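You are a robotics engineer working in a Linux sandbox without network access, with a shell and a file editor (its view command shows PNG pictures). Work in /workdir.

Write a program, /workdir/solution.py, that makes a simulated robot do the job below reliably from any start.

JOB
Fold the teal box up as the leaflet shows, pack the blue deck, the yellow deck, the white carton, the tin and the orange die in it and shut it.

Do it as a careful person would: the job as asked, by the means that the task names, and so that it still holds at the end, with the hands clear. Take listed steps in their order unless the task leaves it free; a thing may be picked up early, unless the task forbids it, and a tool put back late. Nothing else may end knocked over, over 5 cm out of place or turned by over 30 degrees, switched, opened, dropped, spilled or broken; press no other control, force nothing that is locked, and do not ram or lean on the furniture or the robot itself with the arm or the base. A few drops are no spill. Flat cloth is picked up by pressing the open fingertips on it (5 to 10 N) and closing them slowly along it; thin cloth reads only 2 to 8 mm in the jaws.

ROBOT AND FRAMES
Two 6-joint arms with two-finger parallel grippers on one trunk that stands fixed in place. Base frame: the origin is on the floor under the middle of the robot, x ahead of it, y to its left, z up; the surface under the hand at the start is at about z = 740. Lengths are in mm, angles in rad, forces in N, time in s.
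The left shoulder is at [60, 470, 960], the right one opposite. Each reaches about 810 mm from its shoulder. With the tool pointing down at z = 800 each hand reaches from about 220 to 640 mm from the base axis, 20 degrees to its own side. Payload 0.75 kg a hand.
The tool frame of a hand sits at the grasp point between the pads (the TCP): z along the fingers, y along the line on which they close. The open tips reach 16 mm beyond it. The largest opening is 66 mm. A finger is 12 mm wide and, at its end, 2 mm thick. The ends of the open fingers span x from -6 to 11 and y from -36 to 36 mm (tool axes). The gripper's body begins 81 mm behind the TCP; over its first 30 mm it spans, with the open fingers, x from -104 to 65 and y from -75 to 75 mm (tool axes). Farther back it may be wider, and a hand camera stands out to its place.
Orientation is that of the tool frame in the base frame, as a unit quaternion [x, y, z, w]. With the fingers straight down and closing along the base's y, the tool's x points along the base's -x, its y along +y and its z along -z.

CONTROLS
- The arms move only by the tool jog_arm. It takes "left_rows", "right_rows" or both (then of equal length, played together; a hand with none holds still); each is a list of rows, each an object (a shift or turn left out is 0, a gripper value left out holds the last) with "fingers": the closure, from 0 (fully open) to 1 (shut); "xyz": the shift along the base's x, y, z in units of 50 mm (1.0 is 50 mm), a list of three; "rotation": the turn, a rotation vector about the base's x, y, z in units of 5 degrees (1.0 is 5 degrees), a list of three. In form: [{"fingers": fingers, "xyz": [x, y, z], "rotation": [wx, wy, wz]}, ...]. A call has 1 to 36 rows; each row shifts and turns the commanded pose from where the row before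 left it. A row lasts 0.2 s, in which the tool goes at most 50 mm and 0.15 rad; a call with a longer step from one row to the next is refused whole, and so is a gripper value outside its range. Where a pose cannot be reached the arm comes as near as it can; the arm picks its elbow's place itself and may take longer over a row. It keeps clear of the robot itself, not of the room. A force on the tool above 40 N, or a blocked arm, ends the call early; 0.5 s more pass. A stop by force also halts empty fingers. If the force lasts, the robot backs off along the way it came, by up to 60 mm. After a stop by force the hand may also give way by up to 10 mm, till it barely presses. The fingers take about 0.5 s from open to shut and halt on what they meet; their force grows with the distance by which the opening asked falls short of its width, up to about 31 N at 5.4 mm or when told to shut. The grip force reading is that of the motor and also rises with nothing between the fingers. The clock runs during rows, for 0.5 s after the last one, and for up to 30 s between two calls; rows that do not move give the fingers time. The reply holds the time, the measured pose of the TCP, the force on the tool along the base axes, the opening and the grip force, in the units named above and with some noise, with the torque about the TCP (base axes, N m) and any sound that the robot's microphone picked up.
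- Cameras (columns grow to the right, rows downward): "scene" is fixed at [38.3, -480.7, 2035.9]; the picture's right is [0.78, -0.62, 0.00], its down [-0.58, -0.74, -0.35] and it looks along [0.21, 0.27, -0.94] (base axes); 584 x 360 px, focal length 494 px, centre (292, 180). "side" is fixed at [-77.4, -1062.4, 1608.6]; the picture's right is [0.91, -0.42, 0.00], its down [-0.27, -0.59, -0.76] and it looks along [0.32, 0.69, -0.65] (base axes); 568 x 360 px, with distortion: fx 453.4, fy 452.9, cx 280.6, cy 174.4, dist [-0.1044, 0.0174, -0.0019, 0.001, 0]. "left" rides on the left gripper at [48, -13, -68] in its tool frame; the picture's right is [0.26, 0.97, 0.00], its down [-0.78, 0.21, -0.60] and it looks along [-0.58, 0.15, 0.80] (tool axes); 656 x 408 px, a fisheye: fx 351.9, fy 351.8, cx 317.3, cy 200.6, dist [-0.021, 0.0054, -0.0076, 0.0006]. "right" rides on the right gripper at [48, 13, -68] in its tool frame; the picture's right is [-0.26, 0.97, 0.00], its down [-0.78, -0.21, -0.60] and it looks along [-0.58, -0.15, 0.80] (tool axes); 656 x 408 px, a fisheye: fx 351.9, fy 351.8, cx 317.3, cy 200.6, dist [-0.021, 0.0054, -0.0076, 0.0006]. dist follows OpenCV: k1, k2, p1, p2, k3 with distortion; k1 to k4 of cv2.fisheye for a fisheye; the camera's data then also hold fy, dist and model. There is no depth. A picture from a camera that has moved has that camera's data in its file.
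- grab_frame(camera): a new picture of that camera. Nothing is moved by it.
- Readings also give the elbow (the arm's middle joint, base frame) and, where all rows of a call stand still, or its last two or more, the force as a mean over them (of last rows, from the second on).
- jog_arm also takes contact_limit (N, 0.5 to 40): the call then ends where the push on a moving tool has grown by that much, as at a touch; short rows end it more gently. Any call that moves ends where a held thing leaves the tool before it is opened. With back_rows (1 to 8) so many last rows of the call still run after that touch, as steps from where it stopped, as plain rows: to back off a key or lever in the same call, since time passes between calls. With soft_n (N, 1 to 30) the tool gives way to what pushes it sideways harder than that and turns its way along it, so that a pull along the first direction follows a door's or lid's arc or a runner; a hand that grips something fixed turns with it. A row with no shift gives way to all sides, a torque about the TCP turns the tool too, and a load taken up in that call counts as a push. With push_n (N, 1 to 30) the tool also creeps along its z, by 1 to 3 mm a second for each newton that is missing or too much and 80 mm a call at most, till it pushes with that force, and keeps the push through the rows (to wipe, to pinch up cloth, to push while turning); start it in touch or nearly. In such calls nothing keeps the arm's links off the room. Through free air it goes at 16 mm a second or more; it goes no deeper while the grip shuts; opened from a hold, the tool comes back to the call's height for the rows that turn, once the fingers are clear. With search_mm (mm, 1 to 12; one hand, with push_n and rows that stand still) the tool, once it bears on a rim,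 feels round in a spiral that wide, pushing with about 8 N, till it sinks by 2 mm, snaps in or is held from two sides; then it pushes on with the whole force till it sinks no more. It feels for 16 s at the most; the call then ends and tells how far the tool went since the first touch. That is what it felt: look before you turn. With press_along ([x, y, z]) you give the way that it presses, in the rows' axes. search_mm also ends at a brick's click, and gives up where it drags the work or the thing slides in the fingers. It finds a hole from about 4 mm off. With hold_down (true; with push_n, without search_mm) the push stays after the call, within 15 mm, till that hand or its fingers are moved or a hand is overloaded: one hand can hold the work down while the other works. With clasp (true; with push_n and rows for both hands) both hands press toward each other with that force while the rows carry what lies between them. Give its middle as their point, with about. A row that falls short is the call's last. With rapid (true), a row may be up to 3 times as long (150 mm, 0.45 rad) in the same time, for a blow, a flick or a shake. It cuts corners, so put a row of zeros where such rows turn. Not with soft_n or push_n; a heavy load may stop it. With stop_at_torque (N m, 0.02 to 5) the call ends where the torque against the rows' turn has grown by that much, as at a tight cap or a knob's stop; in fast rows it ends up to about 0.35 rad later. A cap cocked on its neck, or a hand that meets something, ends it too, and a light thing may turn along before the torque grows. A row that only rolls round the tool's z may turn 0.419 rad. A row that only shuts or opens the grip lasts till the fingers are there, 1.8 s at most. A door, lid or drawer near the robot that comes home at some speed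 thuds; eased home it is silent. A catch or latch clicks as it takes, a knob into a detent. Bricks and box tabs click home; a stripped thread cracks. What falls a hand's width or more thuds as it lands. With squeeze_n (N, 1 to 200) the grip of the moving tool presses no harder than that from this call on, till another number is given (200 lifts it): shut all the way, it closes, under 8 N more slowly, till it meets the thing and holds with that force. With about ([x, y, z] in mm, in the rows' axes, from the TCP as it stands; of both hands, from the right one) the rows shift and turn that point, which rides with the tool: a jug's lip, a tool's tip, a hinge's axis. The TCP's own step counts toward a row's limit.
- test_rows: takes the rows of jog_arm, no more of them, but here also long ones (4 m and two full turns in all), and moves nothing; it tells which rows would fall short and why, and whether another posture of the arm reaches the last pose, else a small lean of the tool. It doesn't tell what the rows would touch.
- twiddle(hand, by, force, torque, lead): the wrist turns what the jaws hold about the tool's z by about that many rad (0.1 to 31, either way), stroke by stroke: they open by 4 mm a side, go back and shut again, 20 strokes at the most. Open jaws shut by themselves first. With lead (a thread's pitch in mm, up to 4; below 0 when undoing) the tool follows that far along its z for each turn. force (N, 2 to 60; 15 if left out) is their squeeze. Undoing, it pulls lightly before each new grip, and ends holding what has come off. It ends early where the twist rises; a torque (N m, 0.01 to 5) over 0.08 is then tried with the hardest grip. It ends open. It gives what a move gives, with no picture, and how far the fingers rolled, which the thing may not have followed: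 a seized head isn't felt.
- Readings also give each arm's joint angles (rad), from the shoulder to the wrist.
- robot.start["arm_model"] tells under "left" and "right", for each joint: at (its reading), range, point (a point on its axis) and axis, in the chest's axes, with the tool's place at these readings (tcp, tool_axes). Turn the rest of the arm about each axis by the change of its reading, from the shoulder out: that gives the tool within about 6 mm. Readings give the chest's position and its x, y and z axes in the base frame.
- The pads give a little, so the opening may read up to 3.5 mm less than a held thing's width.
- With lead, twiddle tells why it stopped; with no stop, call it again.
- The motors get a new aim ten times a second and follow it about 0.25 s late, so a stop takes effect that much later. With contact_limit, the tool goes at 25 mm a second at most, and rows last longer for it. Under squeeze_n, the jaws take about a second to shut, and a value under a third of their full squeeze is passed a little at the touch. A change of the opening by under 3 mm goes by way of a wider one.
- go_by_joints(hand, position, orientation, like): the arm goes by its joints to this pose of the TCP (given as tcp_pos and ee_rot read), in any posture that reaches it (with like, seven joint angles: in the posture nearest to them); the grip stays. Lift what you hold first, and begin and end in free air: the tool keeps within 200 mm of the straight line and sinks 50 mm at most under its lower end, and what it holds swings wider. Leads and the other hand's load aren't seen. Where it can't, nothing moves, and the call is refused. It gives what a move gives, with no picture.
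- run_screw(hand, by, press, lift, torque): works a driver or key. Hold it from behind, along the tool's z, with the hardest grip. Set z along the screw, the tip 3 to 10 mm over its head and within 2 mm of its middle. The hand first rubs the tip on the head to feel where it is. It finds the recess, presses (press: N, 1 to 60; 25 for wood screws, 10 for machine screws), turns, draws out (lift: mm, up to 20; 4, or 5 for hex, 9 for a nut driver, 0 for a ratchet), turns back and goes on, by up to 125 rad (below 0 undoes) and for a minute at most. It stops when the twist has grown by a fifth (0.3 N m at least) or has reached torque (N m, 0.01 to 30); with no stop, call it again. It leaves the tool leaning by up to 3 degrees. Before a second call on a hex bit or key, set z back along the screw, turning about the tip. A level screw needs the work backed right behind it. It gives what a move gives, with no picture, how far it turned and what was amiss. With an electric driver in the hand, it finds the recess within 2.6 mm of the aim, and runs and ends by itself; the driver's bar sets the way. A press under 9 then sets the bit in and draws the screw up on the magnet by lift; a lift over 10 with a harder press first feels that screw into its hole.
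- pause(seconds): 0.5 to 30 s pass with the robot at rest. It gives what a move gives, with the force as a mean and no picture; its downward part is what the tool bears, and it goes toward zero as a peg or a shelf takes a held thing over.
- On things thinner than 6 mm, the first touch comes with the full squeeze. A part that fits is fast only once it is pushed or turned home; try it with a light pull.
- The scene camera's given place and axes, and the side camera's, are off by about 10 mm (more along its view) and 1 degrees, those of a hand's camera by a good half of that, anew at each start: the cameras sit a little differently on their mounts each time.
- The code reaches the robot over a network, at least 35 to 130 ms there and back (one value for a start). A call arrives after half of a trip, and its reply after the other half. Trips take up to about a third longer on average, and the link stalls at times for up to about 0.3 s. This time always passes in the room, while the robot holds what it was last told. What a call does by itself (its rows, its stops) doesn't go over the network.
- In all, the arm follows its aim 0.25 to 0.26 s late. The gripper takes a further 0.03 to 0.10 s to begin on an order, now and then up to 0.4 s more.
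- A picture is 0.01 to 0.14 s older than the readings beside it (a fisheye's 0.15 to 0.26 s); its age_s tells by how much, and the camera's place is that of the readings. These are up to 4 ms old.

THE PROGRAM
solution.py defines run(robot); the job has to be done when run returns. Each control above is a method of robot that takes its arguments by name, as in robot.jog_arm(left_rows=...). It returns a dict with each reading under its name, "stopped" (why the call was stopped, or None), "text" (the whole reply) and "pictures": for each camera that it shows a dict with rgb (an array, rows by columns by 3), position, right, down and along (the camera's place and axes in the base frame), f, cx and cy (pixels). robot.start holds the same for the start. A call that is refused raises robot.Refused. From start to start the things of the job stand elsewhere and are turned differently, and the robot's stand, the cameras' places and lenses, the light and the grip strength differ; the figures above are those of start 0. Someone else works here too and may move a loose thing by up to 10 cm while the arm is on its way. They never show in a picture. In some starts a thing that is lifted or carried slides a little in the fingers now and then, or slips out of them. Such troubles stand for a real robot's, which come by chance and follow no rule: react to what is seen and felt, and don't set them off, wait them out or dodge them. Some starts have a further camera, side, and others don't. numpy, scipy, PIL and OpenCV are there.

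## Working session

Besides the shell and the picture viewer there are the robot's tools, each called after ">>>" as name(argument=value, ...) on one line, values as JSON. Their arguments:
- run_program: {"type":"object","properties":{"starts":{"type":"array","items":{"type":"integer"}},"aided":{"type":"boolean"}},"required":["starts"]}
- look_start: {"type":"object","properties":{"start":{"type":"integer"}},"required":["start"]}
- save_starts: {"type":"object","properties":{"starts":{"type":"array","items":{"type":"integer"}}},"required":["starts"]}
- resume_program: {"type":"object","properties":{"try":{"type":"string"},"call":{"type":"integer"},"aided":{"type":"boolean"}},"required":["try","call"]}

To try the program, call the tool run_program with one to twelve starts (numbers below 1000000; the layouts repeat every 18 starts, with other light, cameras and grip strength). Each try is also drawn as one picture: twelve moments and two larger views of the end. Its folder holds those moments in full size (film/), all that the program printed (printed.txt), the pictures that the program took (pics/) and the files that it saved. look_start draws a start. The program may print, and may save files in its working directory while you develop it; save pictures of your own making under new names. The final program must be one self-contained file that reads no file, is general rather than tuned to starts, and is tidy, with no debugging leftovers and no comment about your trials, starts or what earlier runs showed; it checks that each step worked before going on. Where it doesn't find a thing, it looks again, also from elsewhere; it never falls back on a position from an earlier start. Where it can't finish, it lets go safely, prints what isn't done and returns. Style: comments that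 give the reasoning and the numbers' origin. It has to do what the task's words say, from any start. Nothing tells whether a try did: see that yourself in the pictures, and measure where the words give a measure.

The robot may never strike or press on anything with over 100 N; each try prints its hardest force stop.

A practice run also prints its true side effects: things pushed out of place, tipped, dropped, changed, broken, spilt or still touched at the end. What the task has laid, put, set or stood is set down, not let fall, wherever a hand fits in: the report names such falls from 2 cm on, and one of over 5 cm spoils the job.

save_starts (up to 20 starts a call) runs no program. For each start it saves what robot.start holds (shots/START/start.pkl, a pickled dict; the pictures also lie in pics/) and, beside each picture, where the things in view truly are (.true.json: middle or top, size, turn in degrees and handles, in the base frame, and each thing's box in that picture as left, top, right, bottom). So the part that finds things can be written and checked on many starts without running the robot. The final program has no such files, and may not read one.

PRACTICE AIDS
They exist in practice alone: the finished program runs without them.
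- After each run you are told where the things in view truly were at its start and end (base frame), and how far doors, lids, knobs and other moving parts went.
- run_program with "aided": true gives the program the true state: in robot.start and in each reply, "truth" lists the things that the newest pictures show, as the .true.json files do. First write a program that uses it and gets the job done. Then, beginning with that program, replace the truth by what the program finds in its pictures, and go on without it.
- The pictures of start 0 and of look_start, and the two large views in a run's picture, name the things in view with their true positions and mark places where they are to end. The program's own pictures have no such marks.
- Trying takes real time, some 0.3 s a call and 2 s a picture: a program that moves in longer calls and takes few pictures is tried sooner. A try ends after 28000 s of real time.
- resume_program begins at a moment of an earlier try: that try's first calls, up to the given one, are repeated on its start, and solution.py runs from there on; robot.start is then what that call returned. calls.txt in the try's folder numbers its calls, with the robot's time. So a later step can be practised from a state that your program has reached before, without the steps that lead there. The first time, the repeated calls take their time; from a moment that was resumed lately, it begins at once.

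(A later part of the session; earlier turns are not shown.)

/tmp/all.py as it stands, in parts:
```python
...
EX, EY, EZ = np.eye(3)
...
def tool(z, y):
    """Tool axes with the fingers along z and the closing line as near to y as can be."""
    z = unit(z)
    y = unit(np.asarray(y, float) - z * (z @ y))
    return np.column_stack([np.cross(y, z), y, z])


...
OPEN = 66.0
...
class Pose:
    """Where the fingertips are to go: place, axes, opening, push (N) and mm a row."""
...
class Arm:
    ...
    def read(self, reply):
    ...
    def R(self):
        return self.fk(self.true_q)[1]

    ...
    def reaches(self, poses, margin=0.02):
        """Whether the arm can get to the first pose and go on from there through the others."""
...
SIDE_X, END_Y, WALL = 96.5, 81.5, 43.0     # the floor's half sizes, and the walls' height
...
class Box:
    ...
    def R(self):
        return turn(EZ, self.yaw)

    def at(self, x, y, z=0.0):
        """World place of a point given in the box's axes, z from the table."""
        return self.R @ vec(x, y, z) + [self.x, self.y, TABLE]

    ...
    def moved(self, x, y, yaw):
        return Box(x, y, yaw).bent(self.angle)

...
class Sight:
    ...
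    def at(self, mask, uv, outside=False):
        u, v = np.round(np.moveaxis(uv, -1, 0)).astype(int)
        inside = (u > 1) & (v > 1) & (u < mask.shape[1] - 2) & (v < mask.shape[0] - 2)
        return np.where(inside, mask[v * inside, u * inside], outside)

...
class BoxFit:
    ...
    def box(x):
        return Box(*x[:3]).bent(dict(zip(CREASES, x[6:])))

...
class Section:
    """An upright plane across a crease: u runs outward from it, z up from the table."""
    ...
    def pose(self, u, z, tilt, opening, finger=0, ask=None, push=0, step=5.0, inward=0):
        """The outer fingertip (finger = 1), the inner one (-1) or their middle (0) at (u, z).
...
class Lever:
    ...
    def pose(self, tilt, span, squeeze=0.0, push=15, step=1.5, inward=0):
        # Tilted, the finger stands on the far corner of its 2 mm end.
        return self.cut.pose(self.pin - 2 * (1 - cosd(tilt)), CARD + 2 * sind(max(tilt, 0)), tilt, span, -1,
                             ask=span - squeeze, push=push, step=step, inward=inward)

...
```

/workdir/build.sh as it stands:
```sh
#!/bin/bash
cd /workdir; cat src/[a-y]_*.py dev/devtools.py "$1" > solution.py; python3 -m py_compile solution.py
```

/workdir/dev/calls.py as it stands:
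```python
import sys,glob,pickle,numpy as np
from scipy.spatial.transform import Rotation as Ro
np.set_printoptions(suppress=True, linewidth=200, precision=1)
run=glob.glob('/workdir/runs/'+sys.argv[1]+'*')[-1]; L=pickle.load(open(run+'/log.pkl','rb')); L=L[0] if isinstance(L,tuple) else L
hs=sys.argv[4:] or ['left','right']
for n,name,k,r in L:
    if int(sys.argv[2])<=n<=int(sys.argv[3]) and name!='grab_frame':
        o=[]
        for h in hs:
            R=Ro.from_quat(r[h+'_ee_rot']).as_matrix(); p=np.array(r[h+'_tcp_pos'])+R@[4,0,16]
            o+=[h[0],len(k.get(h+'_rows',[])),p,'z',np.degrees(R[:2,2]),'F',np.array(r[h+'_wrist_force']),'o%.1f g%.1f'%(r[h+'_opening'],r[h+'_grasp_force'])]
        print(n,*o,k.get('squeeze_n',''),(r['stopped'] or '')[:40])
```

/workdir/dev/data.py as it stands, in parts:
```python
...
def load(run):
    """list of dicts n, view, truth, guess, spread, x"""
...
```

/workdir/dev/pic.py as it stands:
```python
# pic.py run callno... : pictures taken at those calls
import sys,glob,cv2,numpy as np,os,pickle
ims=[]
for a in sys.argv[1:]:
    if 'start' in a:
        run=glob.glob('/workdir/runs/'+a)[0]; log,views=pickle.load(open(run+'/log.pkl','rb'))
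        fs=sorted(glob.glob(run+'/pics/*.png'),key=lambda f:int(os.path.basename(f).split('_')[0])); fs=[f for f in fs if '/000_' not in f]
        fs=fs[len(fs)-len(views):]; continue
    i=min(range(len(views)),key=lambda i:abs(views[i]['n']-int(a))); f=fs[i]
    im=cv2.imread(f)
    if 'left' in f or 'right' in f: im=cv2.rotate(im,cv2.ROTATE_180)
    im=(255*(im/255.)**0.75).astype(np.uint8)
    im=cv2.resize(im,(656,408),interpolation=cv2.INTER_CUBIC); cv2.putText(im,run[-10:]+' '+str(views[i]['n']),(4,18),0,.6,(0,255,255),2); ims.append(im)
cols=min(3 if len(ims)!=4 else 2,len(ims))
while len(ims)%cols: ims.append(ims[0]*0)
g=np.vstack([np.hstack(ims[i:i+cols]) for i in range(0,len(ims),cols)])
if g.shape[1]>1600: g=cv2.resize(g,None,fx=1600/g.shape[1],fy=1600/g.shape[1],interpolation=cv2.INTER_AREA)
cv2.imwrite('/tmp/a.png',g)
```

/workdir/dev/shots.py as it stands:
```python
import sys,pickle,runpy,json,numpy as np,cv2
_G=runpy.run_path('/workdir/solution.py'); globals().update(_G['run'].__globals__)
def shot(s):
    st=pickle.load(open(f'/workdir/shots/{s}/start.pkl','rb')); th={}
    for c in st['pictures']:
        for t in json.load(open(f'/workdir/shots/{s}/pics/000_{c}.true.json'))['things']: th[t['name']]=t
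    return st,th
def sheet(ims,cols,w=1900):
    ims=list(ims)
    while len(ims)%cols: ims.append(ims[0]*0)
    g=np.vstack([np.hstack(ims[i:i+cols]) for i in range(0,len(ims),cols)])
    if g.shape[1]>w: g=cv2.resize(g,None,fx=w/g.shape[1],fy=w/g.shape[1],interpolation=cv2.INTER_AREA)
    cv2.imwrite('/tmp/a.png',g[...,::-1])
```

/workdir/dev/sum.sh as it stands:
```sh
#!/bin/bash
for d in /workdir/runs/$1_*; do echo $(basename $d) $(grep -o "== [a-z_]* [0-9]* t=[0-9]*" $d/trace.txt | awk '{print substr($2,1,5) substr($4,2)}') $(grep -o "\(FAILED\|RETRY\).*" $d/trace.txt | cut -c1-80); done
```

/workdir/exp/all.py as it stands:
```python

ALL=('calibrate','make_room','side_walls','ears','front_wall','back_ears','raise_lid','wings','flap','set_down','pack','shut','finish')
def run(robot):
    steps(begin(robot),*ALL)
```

```bash
cd /workdir; dev/sum.sh 079 | cut -c1-250; for r in runs/079_*; do echo $r; sed -n '/== pack/,$p' $r/trace.txt | grep -v SEE | sed 's/\[[0-9]*l//' | cut -c1-110 | tr '\n' ' '; echo; done | cut -c1-700; sed -n '/== set_down/,$p' runs/079_start4138/trace.txt | cut -c1-260
```

```text
079_start2081 calib=58 make_=58 side_=440 ears=620 front=745 back_=869 raise=924 wings=1105 flap=1137 set_d=1152 pack=1260 shut=1351 finis=1422
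079_start3002 calib=57 make_=57 side_=330 ears=484 front=602 back_=673 raise=728 wings=906 flap=934 set_d=949 pack=1066 shut=1149 finis=1215
079_start3007 calib=56 make_=56 side_=311 ears=483 front=607 back_=729 raise=782 wings=958 flap=988 set_d=1004 pack=1117 shut=1200 finis=1267
079_start3996 calib=55 make_=55 side_=345 ears=514 front=629 back_=705 raise=761 wings=936 flap=965 set_d=981 pack=1206 shut=1291 finis=1360
079_start4019 calib=55 make_=83 side_=572 ears=738 front=860 back_=933 raise=987 wings=1167 flap=1197 set_d=1212 pack=1345 shut=1435 finis=1565
079_start4039 calib=57 make_=57 side_=340 ears=507 front=622 back_=695 raise=753 wings=959 flap=990 set_d=1005 pack=1127 shut=1214 finis=1283
079_start4059 calib=57 make_=57 side_=349 ears=519 front=640 back_=711 raise=766 wings=942 flap=974 set_d=989 pack=1100 shut=1185 finis=1254
079_start4080 calib=57 make_=57 side_=366 ears=518 front=640 back_=712 raise=771 wings=981 flap=1012 set_d=1027 pack=1137 shut=1233 finis=1301
079_start4099 calib=58 make_=58 side_=371 ears=539 front=662 back_=742 raise=796 wings=972 flap=1003 set_d=1017 pack=1147 shut=1230 finis=1300
079_start4118 calib=57 make_=57 side_=315 ears=472 front=583 back_=654 raise=709 wings=957 flap=988 set_d=1002 pack=1120 shut=1203 finis=1271
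079_start4138 calib=59 make_=59 side_=346 ears=525 front=638 back_=715 raise=768 wings=948 flap=979 set_d=994 pack=1139 RETRY the left hand can't reach its work RETRY the left hand can't reach its work RETRY the left hand can't reach its work FAILED 
079_start4157 calib=56 make_=56 side_=344 ears=509 front=628 back_=701 raise=753 wings=927 flap=956 set_d=970 pack=1098 shut=1185 finis=1254
runs/079_start2081
<oran 0.79 2,24,-2 e5,0,-4 > == pack 426 t=1260  -31,77,47 o0 F-5,6,30 | 344,-55,1 fe-=91 ]  -32,50,109 o31 F0,3,4 | 345,-54,1 B=84 P=79 L=70 ]  -30,48,84 o28 F0,5,3 | 346,-56,0 P=109 L=77 ]  -28,42,61 o39 F-2,7,2 | 348,-58,0 L=83 ]  -32,58,42 o42 F0,2,4 | 348,-58,0 B=88 P=87 L=93 ] == shut 462 t=1351 PRESS  -34,51,38 o0 F0,0,4 | 348,-58,0 ]    gape -0.3 true 85.5 PRESS  -33,50,38 o0 F-1,1,10 | 348,-58,0 ]    gape -0.4 true 84.8 == finish 480 t=1422 
runs/079_start3002
<oran 0.68 4,23,-2 e0,4,-1 > == pack 370 t=1066  -30,78,46 o0 F-1,2,24 | 349,-68,-1 ]  -35,50,109 o32 F0,1,3 | 347,-67,0 B=86 P=81 L=64 ]  -33,49,84 o27 F-1,3,3 | 348,-67,0 P=104 L=72 ]  -32,42,63 o39 F-3,7,3 | 348,-68,0 L=81 ]  -34,58,40 o42 F0,0,2 | 348,-69,0 P=86 L=93 ] == shut 402 t=1149 PRESS  -32,50,37 o0 F-1,0,6 | 348,-69,0 ]    gape -0.1 true 84.8 PRESS  -33,50,37 o0 F-1,2,12 | 348,-69,0 ]    gape -0.2 true 84.8 == finish 417 t=1215 
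runs/079_start3007
<oran 0.77 3,22,1 e-3,-1,0 > == pack 390 t=1117  -30,76,46 o0 F-4,10,25 | 356,-89,1 ]  -33,48,111 o31 F0,2,2 | 357,-89,1 be-=90 B=84 P=76 L=68 ]  -33,45,88 o28 F-1,4,3 | 357,-90,1 P=104 L=74 ]  -31,36,68 o42 F0,3,0 | 357,-90,1 P=111 L=79 ]   !! 412 row 2 (left): held thing left tool   !! 413 row 9 (left): held thing left tool  -36,61,38 o42 F-2,2,4 | 357,-91,1 be-=93 B=90 P=87 L=93 ] == shut 423 t=1200 PRESS  -32,48,38 o0 F-1,1,7 | 357,-91,1 ]    gape -1.1 true 85.4 PRESS  -31,50,38 o0 F-2,0,9 | 356,-90,1 ]    gape -1.0 true 85.0 == finish 438 t=1267 
runs/079_start3996
<oran 0.63 2,24,0 e5,-4,0 > == pack 434 t=1206  -30,78,47 o0 F-2,5,26 | 341,-103,0 ]  -33,47,112 o32 F0,2,4 | 340,-105,1 B=84 P=74 L=70 be-=89 ]  -32,46,87 o29 F-1,4,4 | 340,-106,1 P=104 L=77 ]  -31,38,66 o39 F-2,6,2 | 341,-109,0 P=116 ]  -35,57,43 o42 F1,-1,7 | 341,-110,1 B=88 P=87 L=93 ] == shut 467 t=1291 PRESS  -32,49,38 o0 F-1,1,10 | 341,-110,1 ]    gape -0.2 true 85.1 PRESS  -32,51,39 o0 F-1,1,10 | 341,-110,1 ]    gape -0.3 true 84.9 == finish 483 t=1360 
runs/079_start4019
<oran 0.69 3,26,5 e3,0,4 > == pack 467 t=1345  -29,76,47 o0 F-5,10,27 | 352,-80,-1 ]  -32,50,112 o31 F1,0,2 | 351,-82,0 B=85 P=74 L=68 ]  -32,47,87 o29 F0,3,4 | 352,-83,0 P=101 L=75 ]  -30,37,65 o36 F0,3,2 | 351,-83,0 P=125 L=79 ]  -32,56,45 o42 F0,0,7 | 350,-82,-1 B=90 P=91 L=89 ] == shut 503 t=1435 PRESS  -32,49,38 o0 F-1,-1,4 | 350,-82,-1 ]    gape -0.4 true 87.9 PRESS  -32,49,38 o0 F0,0,9 | 350,-82,-1 P=87 L=93 ]    gape -0.4 true 85.9 == finish 538 t=1565 
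runs/079_start4039
<oran 0.80 3,25,0 e-1,-5,-1 > == pack 393 t=1127  -31,77,48 o0 F-4,6,26 | 347,-54,1 ]  -32,48,113 o31 F-1,2,4 | 345,-51,1 P=86 L=69 B=83 ]  -31,45,88 o27 F-1,3,3 | 346,-54,1 P=112 L=73 ]  -30,38,68 o38 F-3,8,4 | 347,-53,2 P=123 L=79 ]  -32,56,45 o42 F1,-1,8 | 347,-54,1 P=89 L=91 B=89 ] == shut 427 t=1214 PRESS  -32,50,39 o0 F-2,1,6 | 347,-54,1 ]    gape -0.0 true 86.5 PRESS  -32,49,39 o0 F-3,1,8 | 347,-54,1 P=85 L=94 ]    gape -0.2 true 85.7 == finish 443 t=1283 
runs/079_start4059
<oran 0.81 2,29,-1 e3,0,-2 > == pack 383 t=1100  -30,77,48 o0 F-3,6,26 | 343,-56,0 ]  -33,51,110 o31 F0,2,3 | 341,-54,1 P=78 L=69 B=84 ]  -30,48,88 o29 F-1,8,3 | 344,-55,0 P=109 L=75 ]  -31,41,62 o40 F-1,6,3 | 344,-56,0 P=115 L=81 ]  -34,57,45 o42 F-1,-1,8 | 344,-54,0 P=88 L=92 B=88 ] == shut 415 t=1185 PRESS  -32,50,38 o0 F-2,1,5 | 344,-54,0 ]    gape -0.2 true 85.8 PRESS  -33,50,38 o0 F-2,0,8 | 344,-54,0 P=84 L=95 ]    gape -0.4 true 84.9 == finish 431 t=1254 
runs/079_start4080
<oran 0.76 2,27,-3 e-7,-2,-4 > == pack 389 t=1137  -34,77,45 o0 F-5,5,24 | 357,-55,1 ]  -32,48,112 o32 F0,1,4 | 356,-53,0 B=83 P=78 L=68 be+=89 ]  -31,45,87 o29 F0,4,3 | 357,-55,0 P=106 L=74 ]  -30,39,64 o39 F-1,4,2 | 357,-57,0 L=80 ]  -34,58,41 o42 F-1,1,3 | 357,-57,0 B=88 P=87 L=93 ] == shut 426 t=1233 PRESS  -31,51,37 o0 F-3,2,6 | 357,-57,0 ]    gape -0.2 true 86.1 PRESS  -31,50,37 o0 F-1,0,4 | 357,-57,0 ]    gape -0.3 true 85.3 == finish 441 t=1301 
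runs/079_start4099
<oran 0.79 2,26,1 e2,1,1 > == pack 399 t=1147  -31,78,45 o0 F-3,2,23 | 354,-58,0 ]  -32,51,111 o31 F-1,2,4 | 352,-55,1 P=87 L=66 B=86 ]   !! 416 row 10 (left): held thing left tool  -29,50,84 o28 F-1,4,3 | 354,-55,0 P=110 L=74 ]  -32,41,63 o38 F-3,9,3 | 353,-55,1 P=123 L=80 ]  -34,57,42 o41 F1,-1,6 | 354,-57,1 P=91 L=89 B=90 ] == shut 431 t=1230 PRESS  -32,51,36 o0 F0,-1,3 | 354,-57,1 ]    gape 0.2 true 86.3 PRESS  -33,52,36 o0 F-1,2,6 | 353,-56,1 ]    gape -0.1 true 85.2 == finish 446 t=1300 
runs/079_start4118
<oran 0.74 6,26,-3 e1,5,-3 > == pack 391 t=1120  -29,78,44 o0 F-7,12,26 | 344,-65,0 ]  -32,53,110 o32 F-1,0,2 | 343,-63,-1 B=86 P=79 L=66 ]  -32,53,83 o29 F-2,6,4 | 343,-63,-1 P=103 L=75 ]  -32,41,64 o40 F-2,4,2 | 343,-63,0 P=117 L=80 ]  -33,59,42 o43 F2,-1,2 | 343,-64,0 B=90 P=90 L=90 ] == shut 424 t=1203 PRESS  -32,49,37 o0 F-1,1,6 | 343,-64,0 ]    gape 0.2 true 87.8 PRESS  -33,50,37 o0 F0,3,6 | 343,-64,0 ]    gape 0.1 true 87.5 == finish 439 t=1271 
runs/079_start4138
<oran 0.53 3,25,-14 e6,-2,-13 > == pack 400 t=1139 RETRY the left hand can't reach its work  RETRY the left hand can't reach its work  RETRY the left hand can't reach its work   FAILED the left hand can't reach its work 
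runs/079_start4157
<oran 0.80 2,25,4 e3,2,3 > == pack 384 t=1098  -32,77,46 o0 F-6,8,25 | 341,-58,0 ]  -32,50,111 o32 F0,2,3 | 339,-56,0 B=84 P=79 L=68 ]  -32,49,85 o29 F0,5,4 | 340,-57,0 P=106 L=75 ]  -32,37,65 o38 F-2,6,2 | 340,-57,0 P=122 L=79 ]  -34,57,41 o41 F1,-1,3 | 340,-59,0 B=90 P=90 L=90 ] == shut 419 t=1185 PRESS  -31,51,37 o0 F1,-1,5 | 340,-59,0 ]    gape 0.1 true 87.8 PRESS  -32,51,37 o0 F-1,1,6 | 340,-59,0 ]    gape 0.1 true 87.7 == finish 434 t=1254 
== set_down 333 t=994
<blue 0.49 243,258,-85 e3,8,1 > <blue 0.94 243,252,-85 e2,2,1 > <blue 0.57 240,251,-84 e-1,1,2 > left 36 w52 [346l 33,-16,64 o52 SEE 0.74/704 dz-2 e11,-5,0 B-8 P-10 | 344,-83,-1 be+=89 ]
[349l 38,-28,91 o66 SEE 0.86/980 dz-2 e10,-1,0 B-8 P-9 | 348,-84,-2 ]
<blue 0.40 40,-37,2 e9,3,0 > <yell 0.52 230,156,-89 e0,3,3 > left 31 w52 [358l -37,-17,63 o52 BLIND 0.38/236 dz-1 e27,15,-6 B-9 P-9 | 330,-101,4 ]
[361l -32,-33,87 o66 BLIND 0.46/467 dz-2 e13,20,-3 B-8 P-9 | 337,-104,3 ]
<yell 0.49 -30,-39,1 e8,1,1 > <whit 0.62 132,150,-82 e2,-1,1 > left 20 w40 [372l 47,30,72 o40 BLIND 0.37/246 dz2 e18,17,-5 B-7 P-9 | 337,-104,3 be+=83 ]
[375l 53,34,86 o66 SEE 0.81/747 dz-2 e9,9,0 P-9 | 347,-99,0 ]
<whit 0.61 50,30,-1 e7,1,1 > <tin 0.86 146,249,0 e7,3,0 > left 12 w45 [383l -43,36,66 o45 SEE 0.99/892 dz-3 e7,0,0 P-9 | 347,-99,0 ]
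[386l -44,39,87 o66 SEE 0.87/1262 dz-2 e8,0,0 P-9 | 349,-107,2 ]
<tin 0.61 -35,28,-2 e15,-9,0 tilt31 > <tin 0.68 -44,37,-2 e6,-1,0 tilt31 > <oran 0.74 59,215,11 e6,-1,-1 > left 20 w24 [397l -1,22,70 o24 SEE 0.99/532 dz-3 e9,-2,0 P-9 | 349,-107,2 ]
[400l 3,25,86 o66 SEE 0.94/902 dz-2 e9,-1,0 P-9 | 349,-107,2 ]
<oran 0.53 3,25,-14 e6,-2,-13 > == pack 400 t=1139
RETRY the left hand can't reach its work 
 [406r -35,-115,270 o66 SEE 0.90/1233 dz1 e6,-2,0 | 349,-107,2 ]
RETRY the left hand can't reach its work 
 [409r -38,-117,269 o66 SEE 0.90/1279 dz0 e5,-3,0 | 349,-107,2 ]
RETRY the left hand can't reach its work 
 FAILED the left hand can't reach its work
```

```bash
cd /workdir; python3 dev/pic.py 079_start4138 346 349 352 358 361 372 375 386 400; python3 dev/calls.py 079_start4138 340 375 left | cut -c1-150; sed -n '/== flap/,/== set_down/p' runs/079_start4138/trace.txt;  sed -n '/== wings/,/== flap/p' runs/079_start4138/trace.txt
```

```text
340 l 4 [575.3 144.5 786.7] z [34.7  2.5] F [-0.9  1.3  1.6] o65.8 g0.0  
341 l 5 [576.3 141.  789.1] z [34.9  1.5] F [0.  0.4 1.8] o65.8 g0.1  
342 l 5 [574.8 143.4 789.2] z [34.5  2.1] F [-1.9  2.1  1.3] o65.8 g0.1  
343 l 4 [579.3 140.7 762.8] z [35.2  1.7] F [-3.3  2.   2.4] o65.8 g0.0  
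344 l 4 [578.2 140.5 762.9] z [35.2  1.6] F [ 3.6 -3.5  0.1] o52.2 g28.9 200 
345 l 22 [ 372.3 -108.4  802.3] z [  0.1 -32.7] F [-1.8  3.8  0.8] o52.2 g28.7  
347 l 16 [ 381.3 -120.2  751.9] z [  0.3 -32.9] F [-1.8  4.5  4.7] o52.2 g28.6  
348 l 10 [ 381.1 -118.9  829. ] z [  0.9 -32.8] F [ 1.6 -2.  -2.1] o66.1 g0.1  
350 l 21 [585.3  58.6 821.9] z [31.1 -2.4] F [ 1.9 -0.9  1.6] o66.1 g0.0  
352 l 4 [574.4  48.6 790.9] z [31.3 -0.8] F [0.7 0.8 1.1] o66.1 g0.1  
353 l 5 [576.9  54.  789.4] z [30.7 -0.3] F [-1.9  2.8  0.2] o66.1 g0.1  
354 l 5 [576.5  51.5 790.2] z [31.6 -0.7] F [ 1.7 -2.5  0.1] o66.1 g0.1  
355 l 4 [579.2  48.9 768.1] z [31.7 -1. ] F [-2.5  2.2  1.8] o66.1 g0.0  
356 l 4 [579.3  48.9 765.9] z [31.5 -0.8] F [ 0.1 -1.8  7.6] o52.1 g29.2 200 
357 l 21 [ 306.6 -102.6  802. ] z [ -0.  -28.4] F [-2.5  4.   0.8] o52.1 g28.8  
359 l 16 [ 312.3 -117.1  755.1] z [ -0.1 -29.1] F [-1.8  7.   7.8] o52.1 g28.4  
360 l 10 [ 311.5 -119.   826.3] z [ -0.  -28.9] F [-0.4  0.4 -2.2] o66.3 g0.2  
362 l 21 [487.5  59.5 828.8] z [21.8  1. ] F [-2.7  3.3  0.3] o66.3 g0.1  
364 l 4 [480.1  49.2 795.4] z [21.5  2.4] F [-0.5  0.4  0.2] o66.3 g0.0  
365 l 5 [484.2  52.6 798.6] z [21.9  2.3] F [ 0.5 -1.4  1.6] o66.3 g0.1  
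366 l 4 [480.6  49.6 796.5] z [21.4  2.4] F [ 0.3 -0.9  1.2] o66.3 g0.0  
367 l 5 [483.7  53.  796.6] z [21.6  2.2] F [ 0.4 -0.9  1.9] o66.3 g0.1  
368 l 5 [480.3  51.2 794. ] z [21.5  2.2] F [ 0.3 -1.   0.7] o66.3 g0.1  
369 l 4 [483.3  50.9 769.4] z [21.8  2.8] F [-2.8  4.   2. ] o66.3 g0.1  
370 l 4 [483.6  50.9 769.9] z [21.5  2.5] F [ 1.9 -2.4 -0.1] o40.2 g28.5 200 
371 l 21 [394.8 -60.5 811.7] z [  1.6 -18.2] F [-3.5  4.6 -0.6] o40.2 g28.9  
373 l 16 [398.1 -58.1 759.8] z [  1.5 -18.8] F [-4.2  7.2  5.5] o40.2 g29.0  
374 l 10 [397.6 -59.5 826.4] z [  1.8 -18.5] F [-0.3  0.7 -1.3] o66.1 g0.1  
== flap 327 t=979
[333l -50,126,221 o66 SEE 0.95/954 dz-3 e7,-8,0 P-10 L+11 | 344,-83,-1 I=97 w-=87 P=56 ]
== set_down 333 t=994
== wings 318 t=948
[323r 0,-243,105 o2 F-4,-3,2 | 395,-102,-2 P=104 w+=91 ]
[327r -45,-204,314 o66 SEE 0.93/1279 dz-2 e7,-2,0 B-8 | 394,-96,-2 ]
== flap 327 t=979
```

View /tmp/a.png

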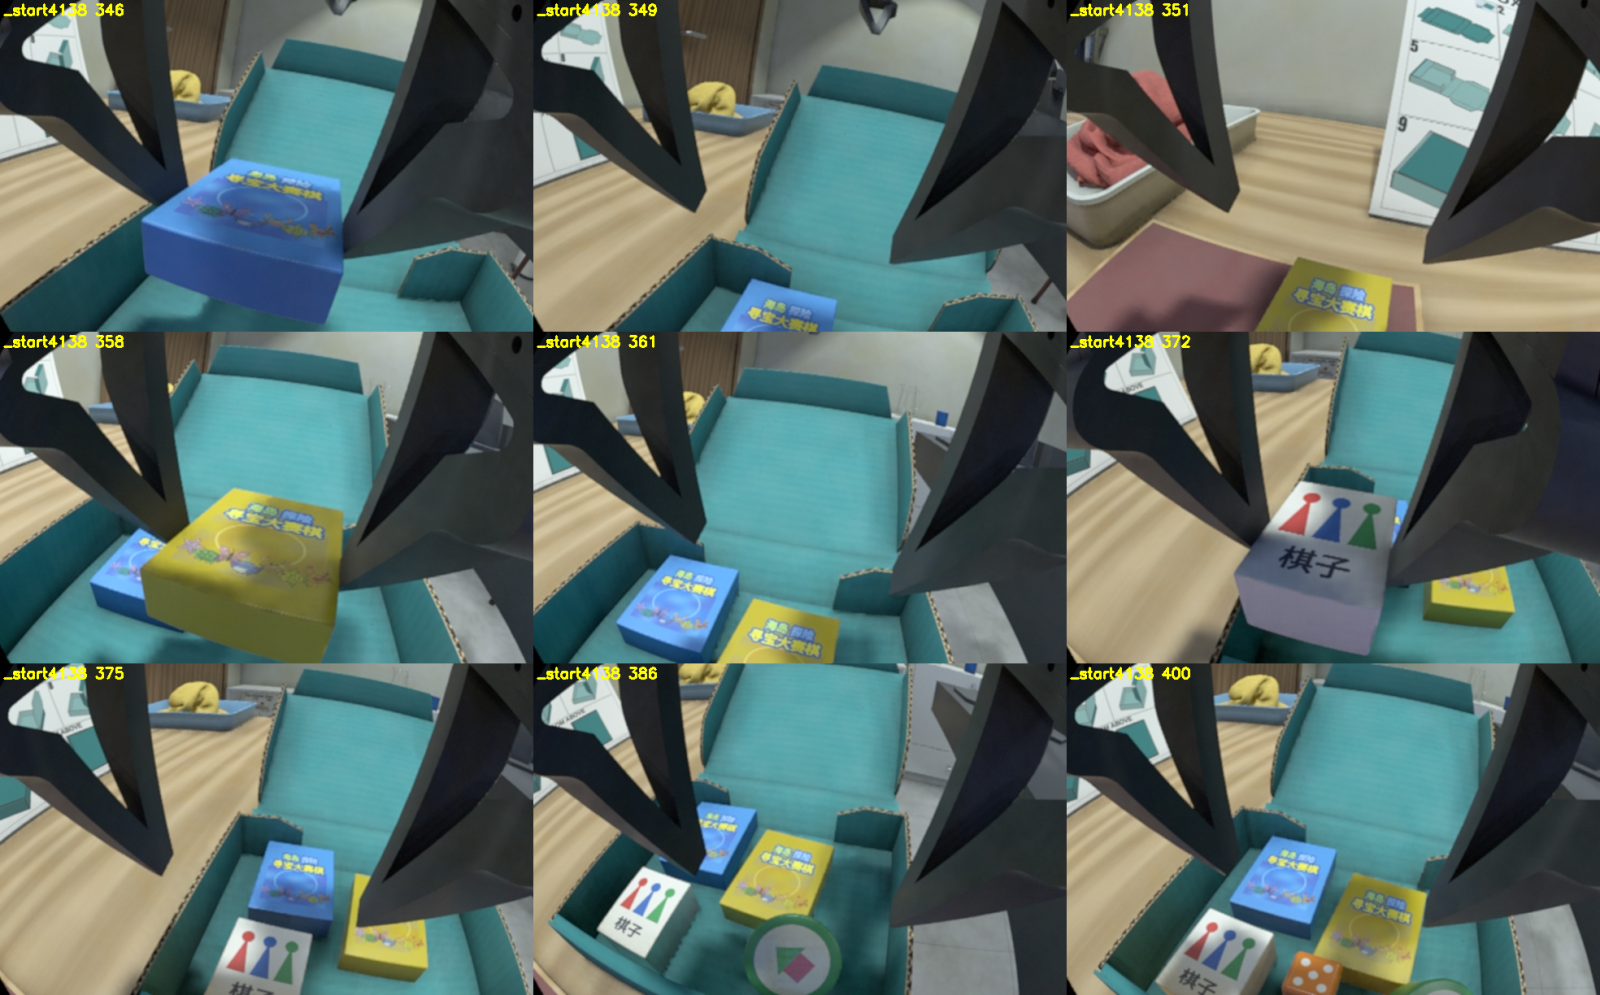

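```bash
cd /workdir; python3 dev/calls.py 079_start4138 376 399 left | cut -c1-150; sed -n 95,233p src/b_arm.py; sed -n '/^def first/,/^def [a-z_]*(/p' src/g_fold.py; cat dev/mockall.sh
```

```text
376 l 10 [486.9 163.2 818.4] z [ 7.5 -8.4] F [ 3.4 -2.4 -1.4] o66.1 g0.1  
378 l 4 [488.9 154.1 792.7] z [ 6.9 -9. ] F [ 0.8 -0.4  0.5] o66.1 g0.0  
379 l 4 [491.  156.9 791.8] z [ 7.  -8.7] F [ 0.5 -0.8  1.7] o66.1 g0.0  
380 l 5 [491.2 157.1 759.5] z [ 7.1 -8.8] F [ 0.3 -0.4  1.9] o66.1 g0.0  
381 l 4 [490.2 157.9 759.4] z [ 6.7 -8.6] F [ 2.  -1.7 -1.7] o45.4 g28.7 200 
382 l 20 [300.3 -65.2 806.9] z [  2.1 -10.9] F [-2.9  5.5  0.1] o45.4 g29.4  
384 l 17 [301.1 -71.5 761.3] z [  2.5 -11.7] F [-2.8  8.   9.4] o45.4 g29.2  
385 l 10 [302.1 -72.2 828.2] z [  2.9 -11.5] F [ 0.6 -1.  -1.5] o66.0 g0.0  
387 l 19 [318.8 155.1 963.2] z [  1.6 -26. ] F [ 2.8 -2.8  0.3] o66.0 g0.1  
388 l 0 [318.5 155.6 963.1] z [  1.5 -26. ] F [ 2.3 -1.9 -0.6] o66.0 g0.0  
390 l 0 [318.4 155.8 963.2] z [  1.6 -26. ] F [ 1.1 -1.  -0.7] o66.0 g0.2  
391 l 15 [397.8 107.7 822.8] z [ 11.5 -15.4] F [-2.2  2.7  1.3] o66.0 g0.0  
393 l 7 [396.8 103.8 790.3] z [  4.8 -17.9] F [ 1.  -0.1  1.5] o47.1 g0.2  
394 l 4 [396.5 104.1 759.7] z [  4.7 -17.7] F [-1.2  0.3  0. ] o47.1 g0.1  
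395 l 4 [398.  102.5 761.6] z [  4.7 -17.8] F [-1.4  0.5 -1. ] o23.6 g28.8 200 
396 l 15 [344.2 -89.9 810.7] z [  2.7 -18.3] F [-2.6  5.5  0.3] o23.6 g29.2  
398 l 15 [349.4 -86.6 753. ] z [  1.7 -18.5] F [-3.2  5.4  4.4] o23.6 g28.9  
399 l 10 [348.8 -86.2 826.4] z [  1.4 -18. ] F [-0.1  0.7 -0.7] o66.2 g0.1  
        p, R, J = self.fk(q)
        return DROOP * (J[2] - np.cross(J[3:].T, WRIST * R[:, 2])[:, 2]) / 1000

    def read(self, reply):
        n = self.name
        self.read_R = Rotation.from_quat(reply[n + "_ee_rot"]).as_matrix()
        self.read_tcp = np.array(reply[n + "_tcp_pos"], float)
        q = np.array(reply[n + "_joint angles"])[self.joints]
        # The joint angles are read to a thousandth of a rad only; the pose is finer.
        fine = self.ik(self.read_tcp + self.read_R @ TIP, self.read_R, q)
        self.q = q if fine is None else fine
        self.opening = reply[n + "_opening"]
        self.force = np.array(reply[n + "_wrist_force"], float)  #DEV
        self.grip = reply[n + "_grasp_force"]

    @property
    def step(self):
        """What the arm was last told."""
        return self.order, self.slack, self.opening_asked, self.push

    @step.setter
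    def step(self, step):
        self.order, self.slack, self.opening_asked, self.push = step

    @property
    def true_q(self):
        return self.q + self.offset

    @property
    def p(self):
        return self.fk(self.true_q)[0]

    @property
    def R(self):
        return self.fk(self.true_q)[1]

    def give(self, q, push):
        """How far the command has to lie beyond q for the fingertips to push so."""
        return self.fk(q)[2][:3].T @ push / 1000 / STIFF

    def plan(self, poses, begin=None, q=None, margin=0.0):
        """Rows that lead straight from pose to pose, from the pose begin or the posture q, else from where
        the arm is. Per row: the joints' command, their slack, the opening and the push."""
        if q is None:
            q = self.true_q if begin is None else self.ik(begin.p, begin.R, self.true_q)
        if q is None:
            raise Failed(f"the {self.name} arm can't reach {begin.p.round()}")
        p, R, _ = self.fk(q)
        slack, opening, push, steps = self.slack, self.opening_asked, self.push, []
        for to in poses:
            w = log_rot(to.R @ R.T)
            wanted = opening if to.opening is None else to.opening
            # The TCP and the wrist sweep farther than the tips in a turn, so turns are limited too.
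            n = int(np.ceil(max(np.linalg.norm(to.p - p) / to.step, 1,
                                np.linalg.norm(w) / min(0.11, 0.02 * to.step))))
            for s in np.arange(1, n + 1) / n:
                q1 = self.ik(p + s * (to.p - p), exp_rot(s * w) @ R, q)
                if q1 is None or not self.within(q1 - self.offset, margin):
                    raise Failed(f"the {self.name} arm can't reach {to.p.round()}")
                # A joint that reverses first has to cross its play.
                slack = np.clip(slack + 8 * (q1 - q), -PLAY, PLAY)
                q, f = q1, push + s * (to.push - push)
                order = q - self.offset - self.droop(q) + slack + self.give(q, f)
                steps.append((order, slack, opening + s * (wanted - opening), f))
            p, R, opening, push = to.p, to.R, wanted, to.push
        return steps

    def split(self, steps):
        """The same way with no row over the robot's limits of 50 mm and 0.15 rad."""
        short, before = [], self.order
        for order, *others in steps:
            (p, R, _), (p1, R1, _) = self.fk(before), self.fk(order)
            shift, turned = np.linalg.norm(p1 - R1 @ TIP - p + R @ TIP), np.linalg.norm(log_rot(R1 @ R.T))
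            n = int(max(shift / 48, turned / 0.145)) + 1
            short += [(before + (order - before) * (k + 1) / n, *others) for k in range(n)]
            before = order
        return short

    def postures(self, pose):
        """The joint angles, with the elbow up and the wrist not flipped, that reach a pose; or None."""
        d = pose.p - self.shoulder
        for roll in (-2.0, 0.0, 2.0):
            q = self.ik(pose.p, pose.R, np.r_[self.heading(d), 0.3, 1.4, 0.0, 1.4, roll])
            if q is not None and abs(q[3]) < 1.9:
                q[5] = wrap(q[5], 2 * np.pi)
                if self.within(q - self.offset):
                    return q
        return None

    def raised(self, q, z):
        """The posture with the tips brought up to z, or as far toward it as the arm allows."""
        p, R, _ = self.fk(q)
        for rise in np.linspace(0, z - p[2], 7)[1:] if z > p[2] else ():
            q1 = self.ik(p + rise * EZ, R, q)
            if q1 is None or not self.within(q1 - self.offset, 0.08):
                break
            q = q1
        return q

    def heading(self, d):
        """The first joint's angle that points the arm along d."""
        ahead = self.p0 - self.shoulder
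        return self.zero[0] + self.axes[0, 2] * wrap(np.arctan2(d[1], d[0]) - np.arctan2(ahead[1], ahead[0]), 2 * np.pi)

    def reaches(self, poses, margin=0.02):
        """Whether the arm can get to the first pose and go on from there through the others."""
        q = self.postures(poses[0])
        try:
            return (q is not None and all(p.clears_stand() for p in poses)
                    and bool(self.plan([Pose(p.p, p.R, step=60) for p in poses], q=q, margin=margin)))
        except Failed:
            return False

    def within(self, q, margin=0.0):
        """Whether no joint is at its end, and the elbow and the wrist are well bent: stretched out, they
        lose a direction of travel."""
        return q[2] > 0.4 + 2 * margin and q[4] > 0.17 + margin and np.all(
            (q > self.limits[:, 0] + 0.04 + margin) & (q < self.limits[:, 1] - 0.04 - margin))

    def rows(self, steps):
        """Planned steps as jog_arm takes them: shifts of the TCP in 50 mm, turns in 5 degrees."""
        p, R, _ = self.fk(self.order)
        rows = []
        for order, _, opening, _ in steps:
            p1, R1, _ = self.fk(order)
            rows.append({"xyz": (((p1 - R1 @ TIP) - (p - R @ TIP)) / 50).tolist(),
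                         "rotation": (np.degrees(log_rot(R1 @ R.T)) / 5).tolist(),
                         "fingers": float(np.clip(1 - opening / OPEN, 0, 1))})
            p, R = p1, R1
        return rows

    def halt(self):
        """After a stop the command stands where it just holds the arm."""
        self.step = self.q - self.droop(self.true_q), np.zeros(6), self.opening_asked, np.zeros(3)

    def settle(self, gain=0.8):
        """In free air the joints tell where the command must stand. Rows are steps from there."""
        seen = self.q - self.droop(self.true_q) + self.slack + self.give(self.true_q, self.push)
        self.order = self.order + gain * (seen - self.order)
def first(arm, ways):
    """The choice of the first of these (choice, poses) that the arm can follow: with room to spare in its
    joints, if there is such a one."""
    ways = list(ways)
    for margin in (0.08, 0.02):
        for choice, poses in ways:
            if arm.reaches(poses, margin):
                return choice
    raise OutOfReach(f"the {arm.name} hand can't reach its work")


class Grip:
    """A hand's pinch on a standing wall, by which it carries the box or holds it down. It keeps to the box
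    as its own hand has seen it. The fingertips are so high (tips) over the table."""

    def __init__(self, rig, hand, box, x, y, camera, lean, tips=14):
        self.rig, self.hand, self.box = rig, hand, box
        self.x, self.y, self.camera, self.lean, self.tips, self.wall = x, y, camera, lean, tips, 89.0

    def cut(self, box=None):
        if abs(self.x) == SIDE_X:
            return Section(box or self.box, self.x, self.y, (self.x, 0), (0, self.camera), self.lean)
        return Section(box or self.box, self.x, self.y, (0, self.y), (self.camera, 0), self.lean)

    def pose(self, up=0.0, opening=0.0, push=0.0, step=8.0, box=None):
        return self.cut(box).pose(13 * cosd(self.wall), self.tips + up, self.wall - 90, opening, push=push, step=step)

    @property
    def holds(self):
        """Empty jaws shut to 0; on the card they read about 2 mm."""
        return self.rig.arms[self.hand].opening > 0.7 or 'MOCK' in globals()

    def check(self):
        if not self.holds:
            raise Slipped("the box has slipped out of the fingers")

    def hold(self, up=0.0, push=0.0, step=8.0):
        """Lifts the box by so much, or presses it down."""
        self.check()
        self.rig.move(self.hand, [self.pose(up, push=push, step=step)])
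        self.check()

    def renew(self):
        """Lets the box drop flat, should it have tilted in the fingers, and holds it down again."""
        self.check()
        again = [self.pose()] + [self.pose(0, 18)] * 3 + [self.pose()] * 4
        self.rig.move(self.hand, again + [self.pose(push=10), self.pose(push=20)])
        self.check()

    def take(self):
        self.rig.travel(self.hand, [self.pose(60, 46, step=30), self.pose(0, 46, step=12)], within=2.5)
        self.rig.move(self.hand, [self.pose()], rest=3, squeeze_n=200)

    def carry(self, *place):
        """Takes the box to a place, just clear of the table."""
        start, self.box = self.box, self.box.moved(*place)
        way = [self.pose(4, box=start.toward(self.box, s)) for s in (0, 0.33, 0.67, 1)]
        self.rig.move(self.hand, way + [self.pose()])
#!/bin/bash
for s in ${@:-$(seq 0 17)}; do echo $s; done | xargs -P2 -I{} sh -c 'echo {} $(OMP_NUM_THREADS=1 python3 /workdir/dev/mock.py {} 2>&1 | grep -E "mock ok|noview|Error|Failed|, in " | tail -4 | sed "s/.*line //; s/sol.//" | tr "\n" " " | cut -c1-220)' | sort -n
```

```bash
cd /workdir; ./build.sh exp/all.py; cat > /tmp/r.py <<'E'
exec(open('/workdir/dev/shots.py').read())
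n,truth,job=pickle.load(open('/workdir/runs/079_start4138/ck_pack.pkl','rb'))
L=job.left; print(job.box.place, job.board_edge, job.near_x)
def pinok(box,along):
    ways=[[Pose(box.at(-30,78,z),box.R@tool(along,k*EX),0) for z in (80,50,45)] for k in (1,-1)]
    return max([0]+[i+1 for i,m in enumerate((0.02,0.08)) for w in ways if L.reaches(w,m)])
def tuckok(box):
    f=Section(box,-30,END_Y,(0,1),(-1,0),8)
    w=[f.pose(70,120,-50,OPEN),f.pose(-20,170,-42,38,1),f.pose(-18,52,-22,38,1),f.pose(-1,45,0,42,1)]
    return max([0]+[i+1 for i,m in enumerate((0.0,0.02,0.08)) if L.reaches(w,m)])
for name,fn in (('pin',lambda b:pinok(b,(0.2,-0.8,-1))),('pin2',lambda b:pinok(b,(0.25,-0.4,-1))),('pin3',lambda b:pinok(b,(0.1,-1,-1))),('tuck',tuckok)):
    print(name)
    for x in (335,345,355,370,385):
        print(x,[ ''.join(str(fn(job.box.moved(x,y,a))) for a in (-6,0,6)) for y in (-40,-60,-80,-100,-110,-120,-140,-160)])
E
python3 /tmp/r.py; grep -n "def clears_stand" -A14 src/*.py; cp dev/solution_077.py solution.py
```

```text
[ 358.2 -108.2    2. ] 14.861511 350
pin
335 ['210', '210', '200', '200', '200', '200', '210', '210']
345 ['210', '210', '210', '210', '210', '210', '210', '210']
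355 ['220', '210', '210', '210', '210', '210', '210', '221']
370 ['220', '220', '210', '210', '210', '220', '220', '221']
385 ['220', '220', '220', '220', '220', '220', '221', '222']
pin2
335 ['222', '222', '222', '222', '222', '222', '222', '222']
345 ['222', '222', '222', '222', '222', '222', '222', '222']
355 ['222', '222', '222', '222', '222', '222', '222', '222']
370 ['222', '222', '222', '222', '222', '222', '222', '222']
385 ['222', '222', '222', '222', '222', '222', '222', '222']
pin3
335 ['222', '222', '221', '221', '221', '221', '221', '220']
345 ['222', '222', '222', '221', '221', '221', '221', '221']
355 ['222', '222', '222', '222', '221', '221', '221', '221']
370 ['222', '222', '222', '222', '222', '222', '221', '221']
385 ['222', '222', '222', '222', '222', '222', '222', '222']
tuck
335 ['330', '330', '330', '330', '330', '330', '330', '000']
345 ['330', '330', '330', '330', '330', '330', '220', '000']
355 ['330', '330', '330', '330', '330', '330', '210', '000']
370 ['330', '330', '330', '330', '330', '330', '000', '000']
385 ['333', '333', '333', '333', '333', '322', '000', '000']
src/b_arm.py:24:    def clears_stand(self):
src/b_arm.py-25-        """Whether the gripper's body and the wrist keep off the robot's own stand. The body's corners are
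src/b_arm.py-26-        those of the robot's description; the limits are about where the robot stops short of the stand."""
src/b_arm.py-27-        corners = [(x, y * s, -97) for x, y in ((-104, 20), (-40, 75), (10, 75), (65, 25)) for s in (-1, 1)]
src/b_arm.py-28-        body, wrist = self.p + np.array(corners) @ self.R.T, self.p - WRIST * self.R[:, 2]
src/b_arm.py-29-        return np.all((body[:, 0] > 186) | (body[:, 2] > 885)) and (wrist[0] > 198 or wrist[2] > 960)
src/b_arm.py-30-
src/b_arm.py-31-
src/b_arm.py-32-class Arm:
src/b_arm.py-33-    """One arm. Poses are those of the fingertips, and true ones as far as pictures tell."""
src/b_arm.py-34-
src/b_arm.py-35-    def __init__(self, name, start):
src/b_arm.py-36-        model = start["arm_model"][name]
src/b_arm.py-37-        self.name = name
src/b_arm.py-38-        self.joints = [i for i, (low, high) in enumerate(model["range"]) if high > low]
```

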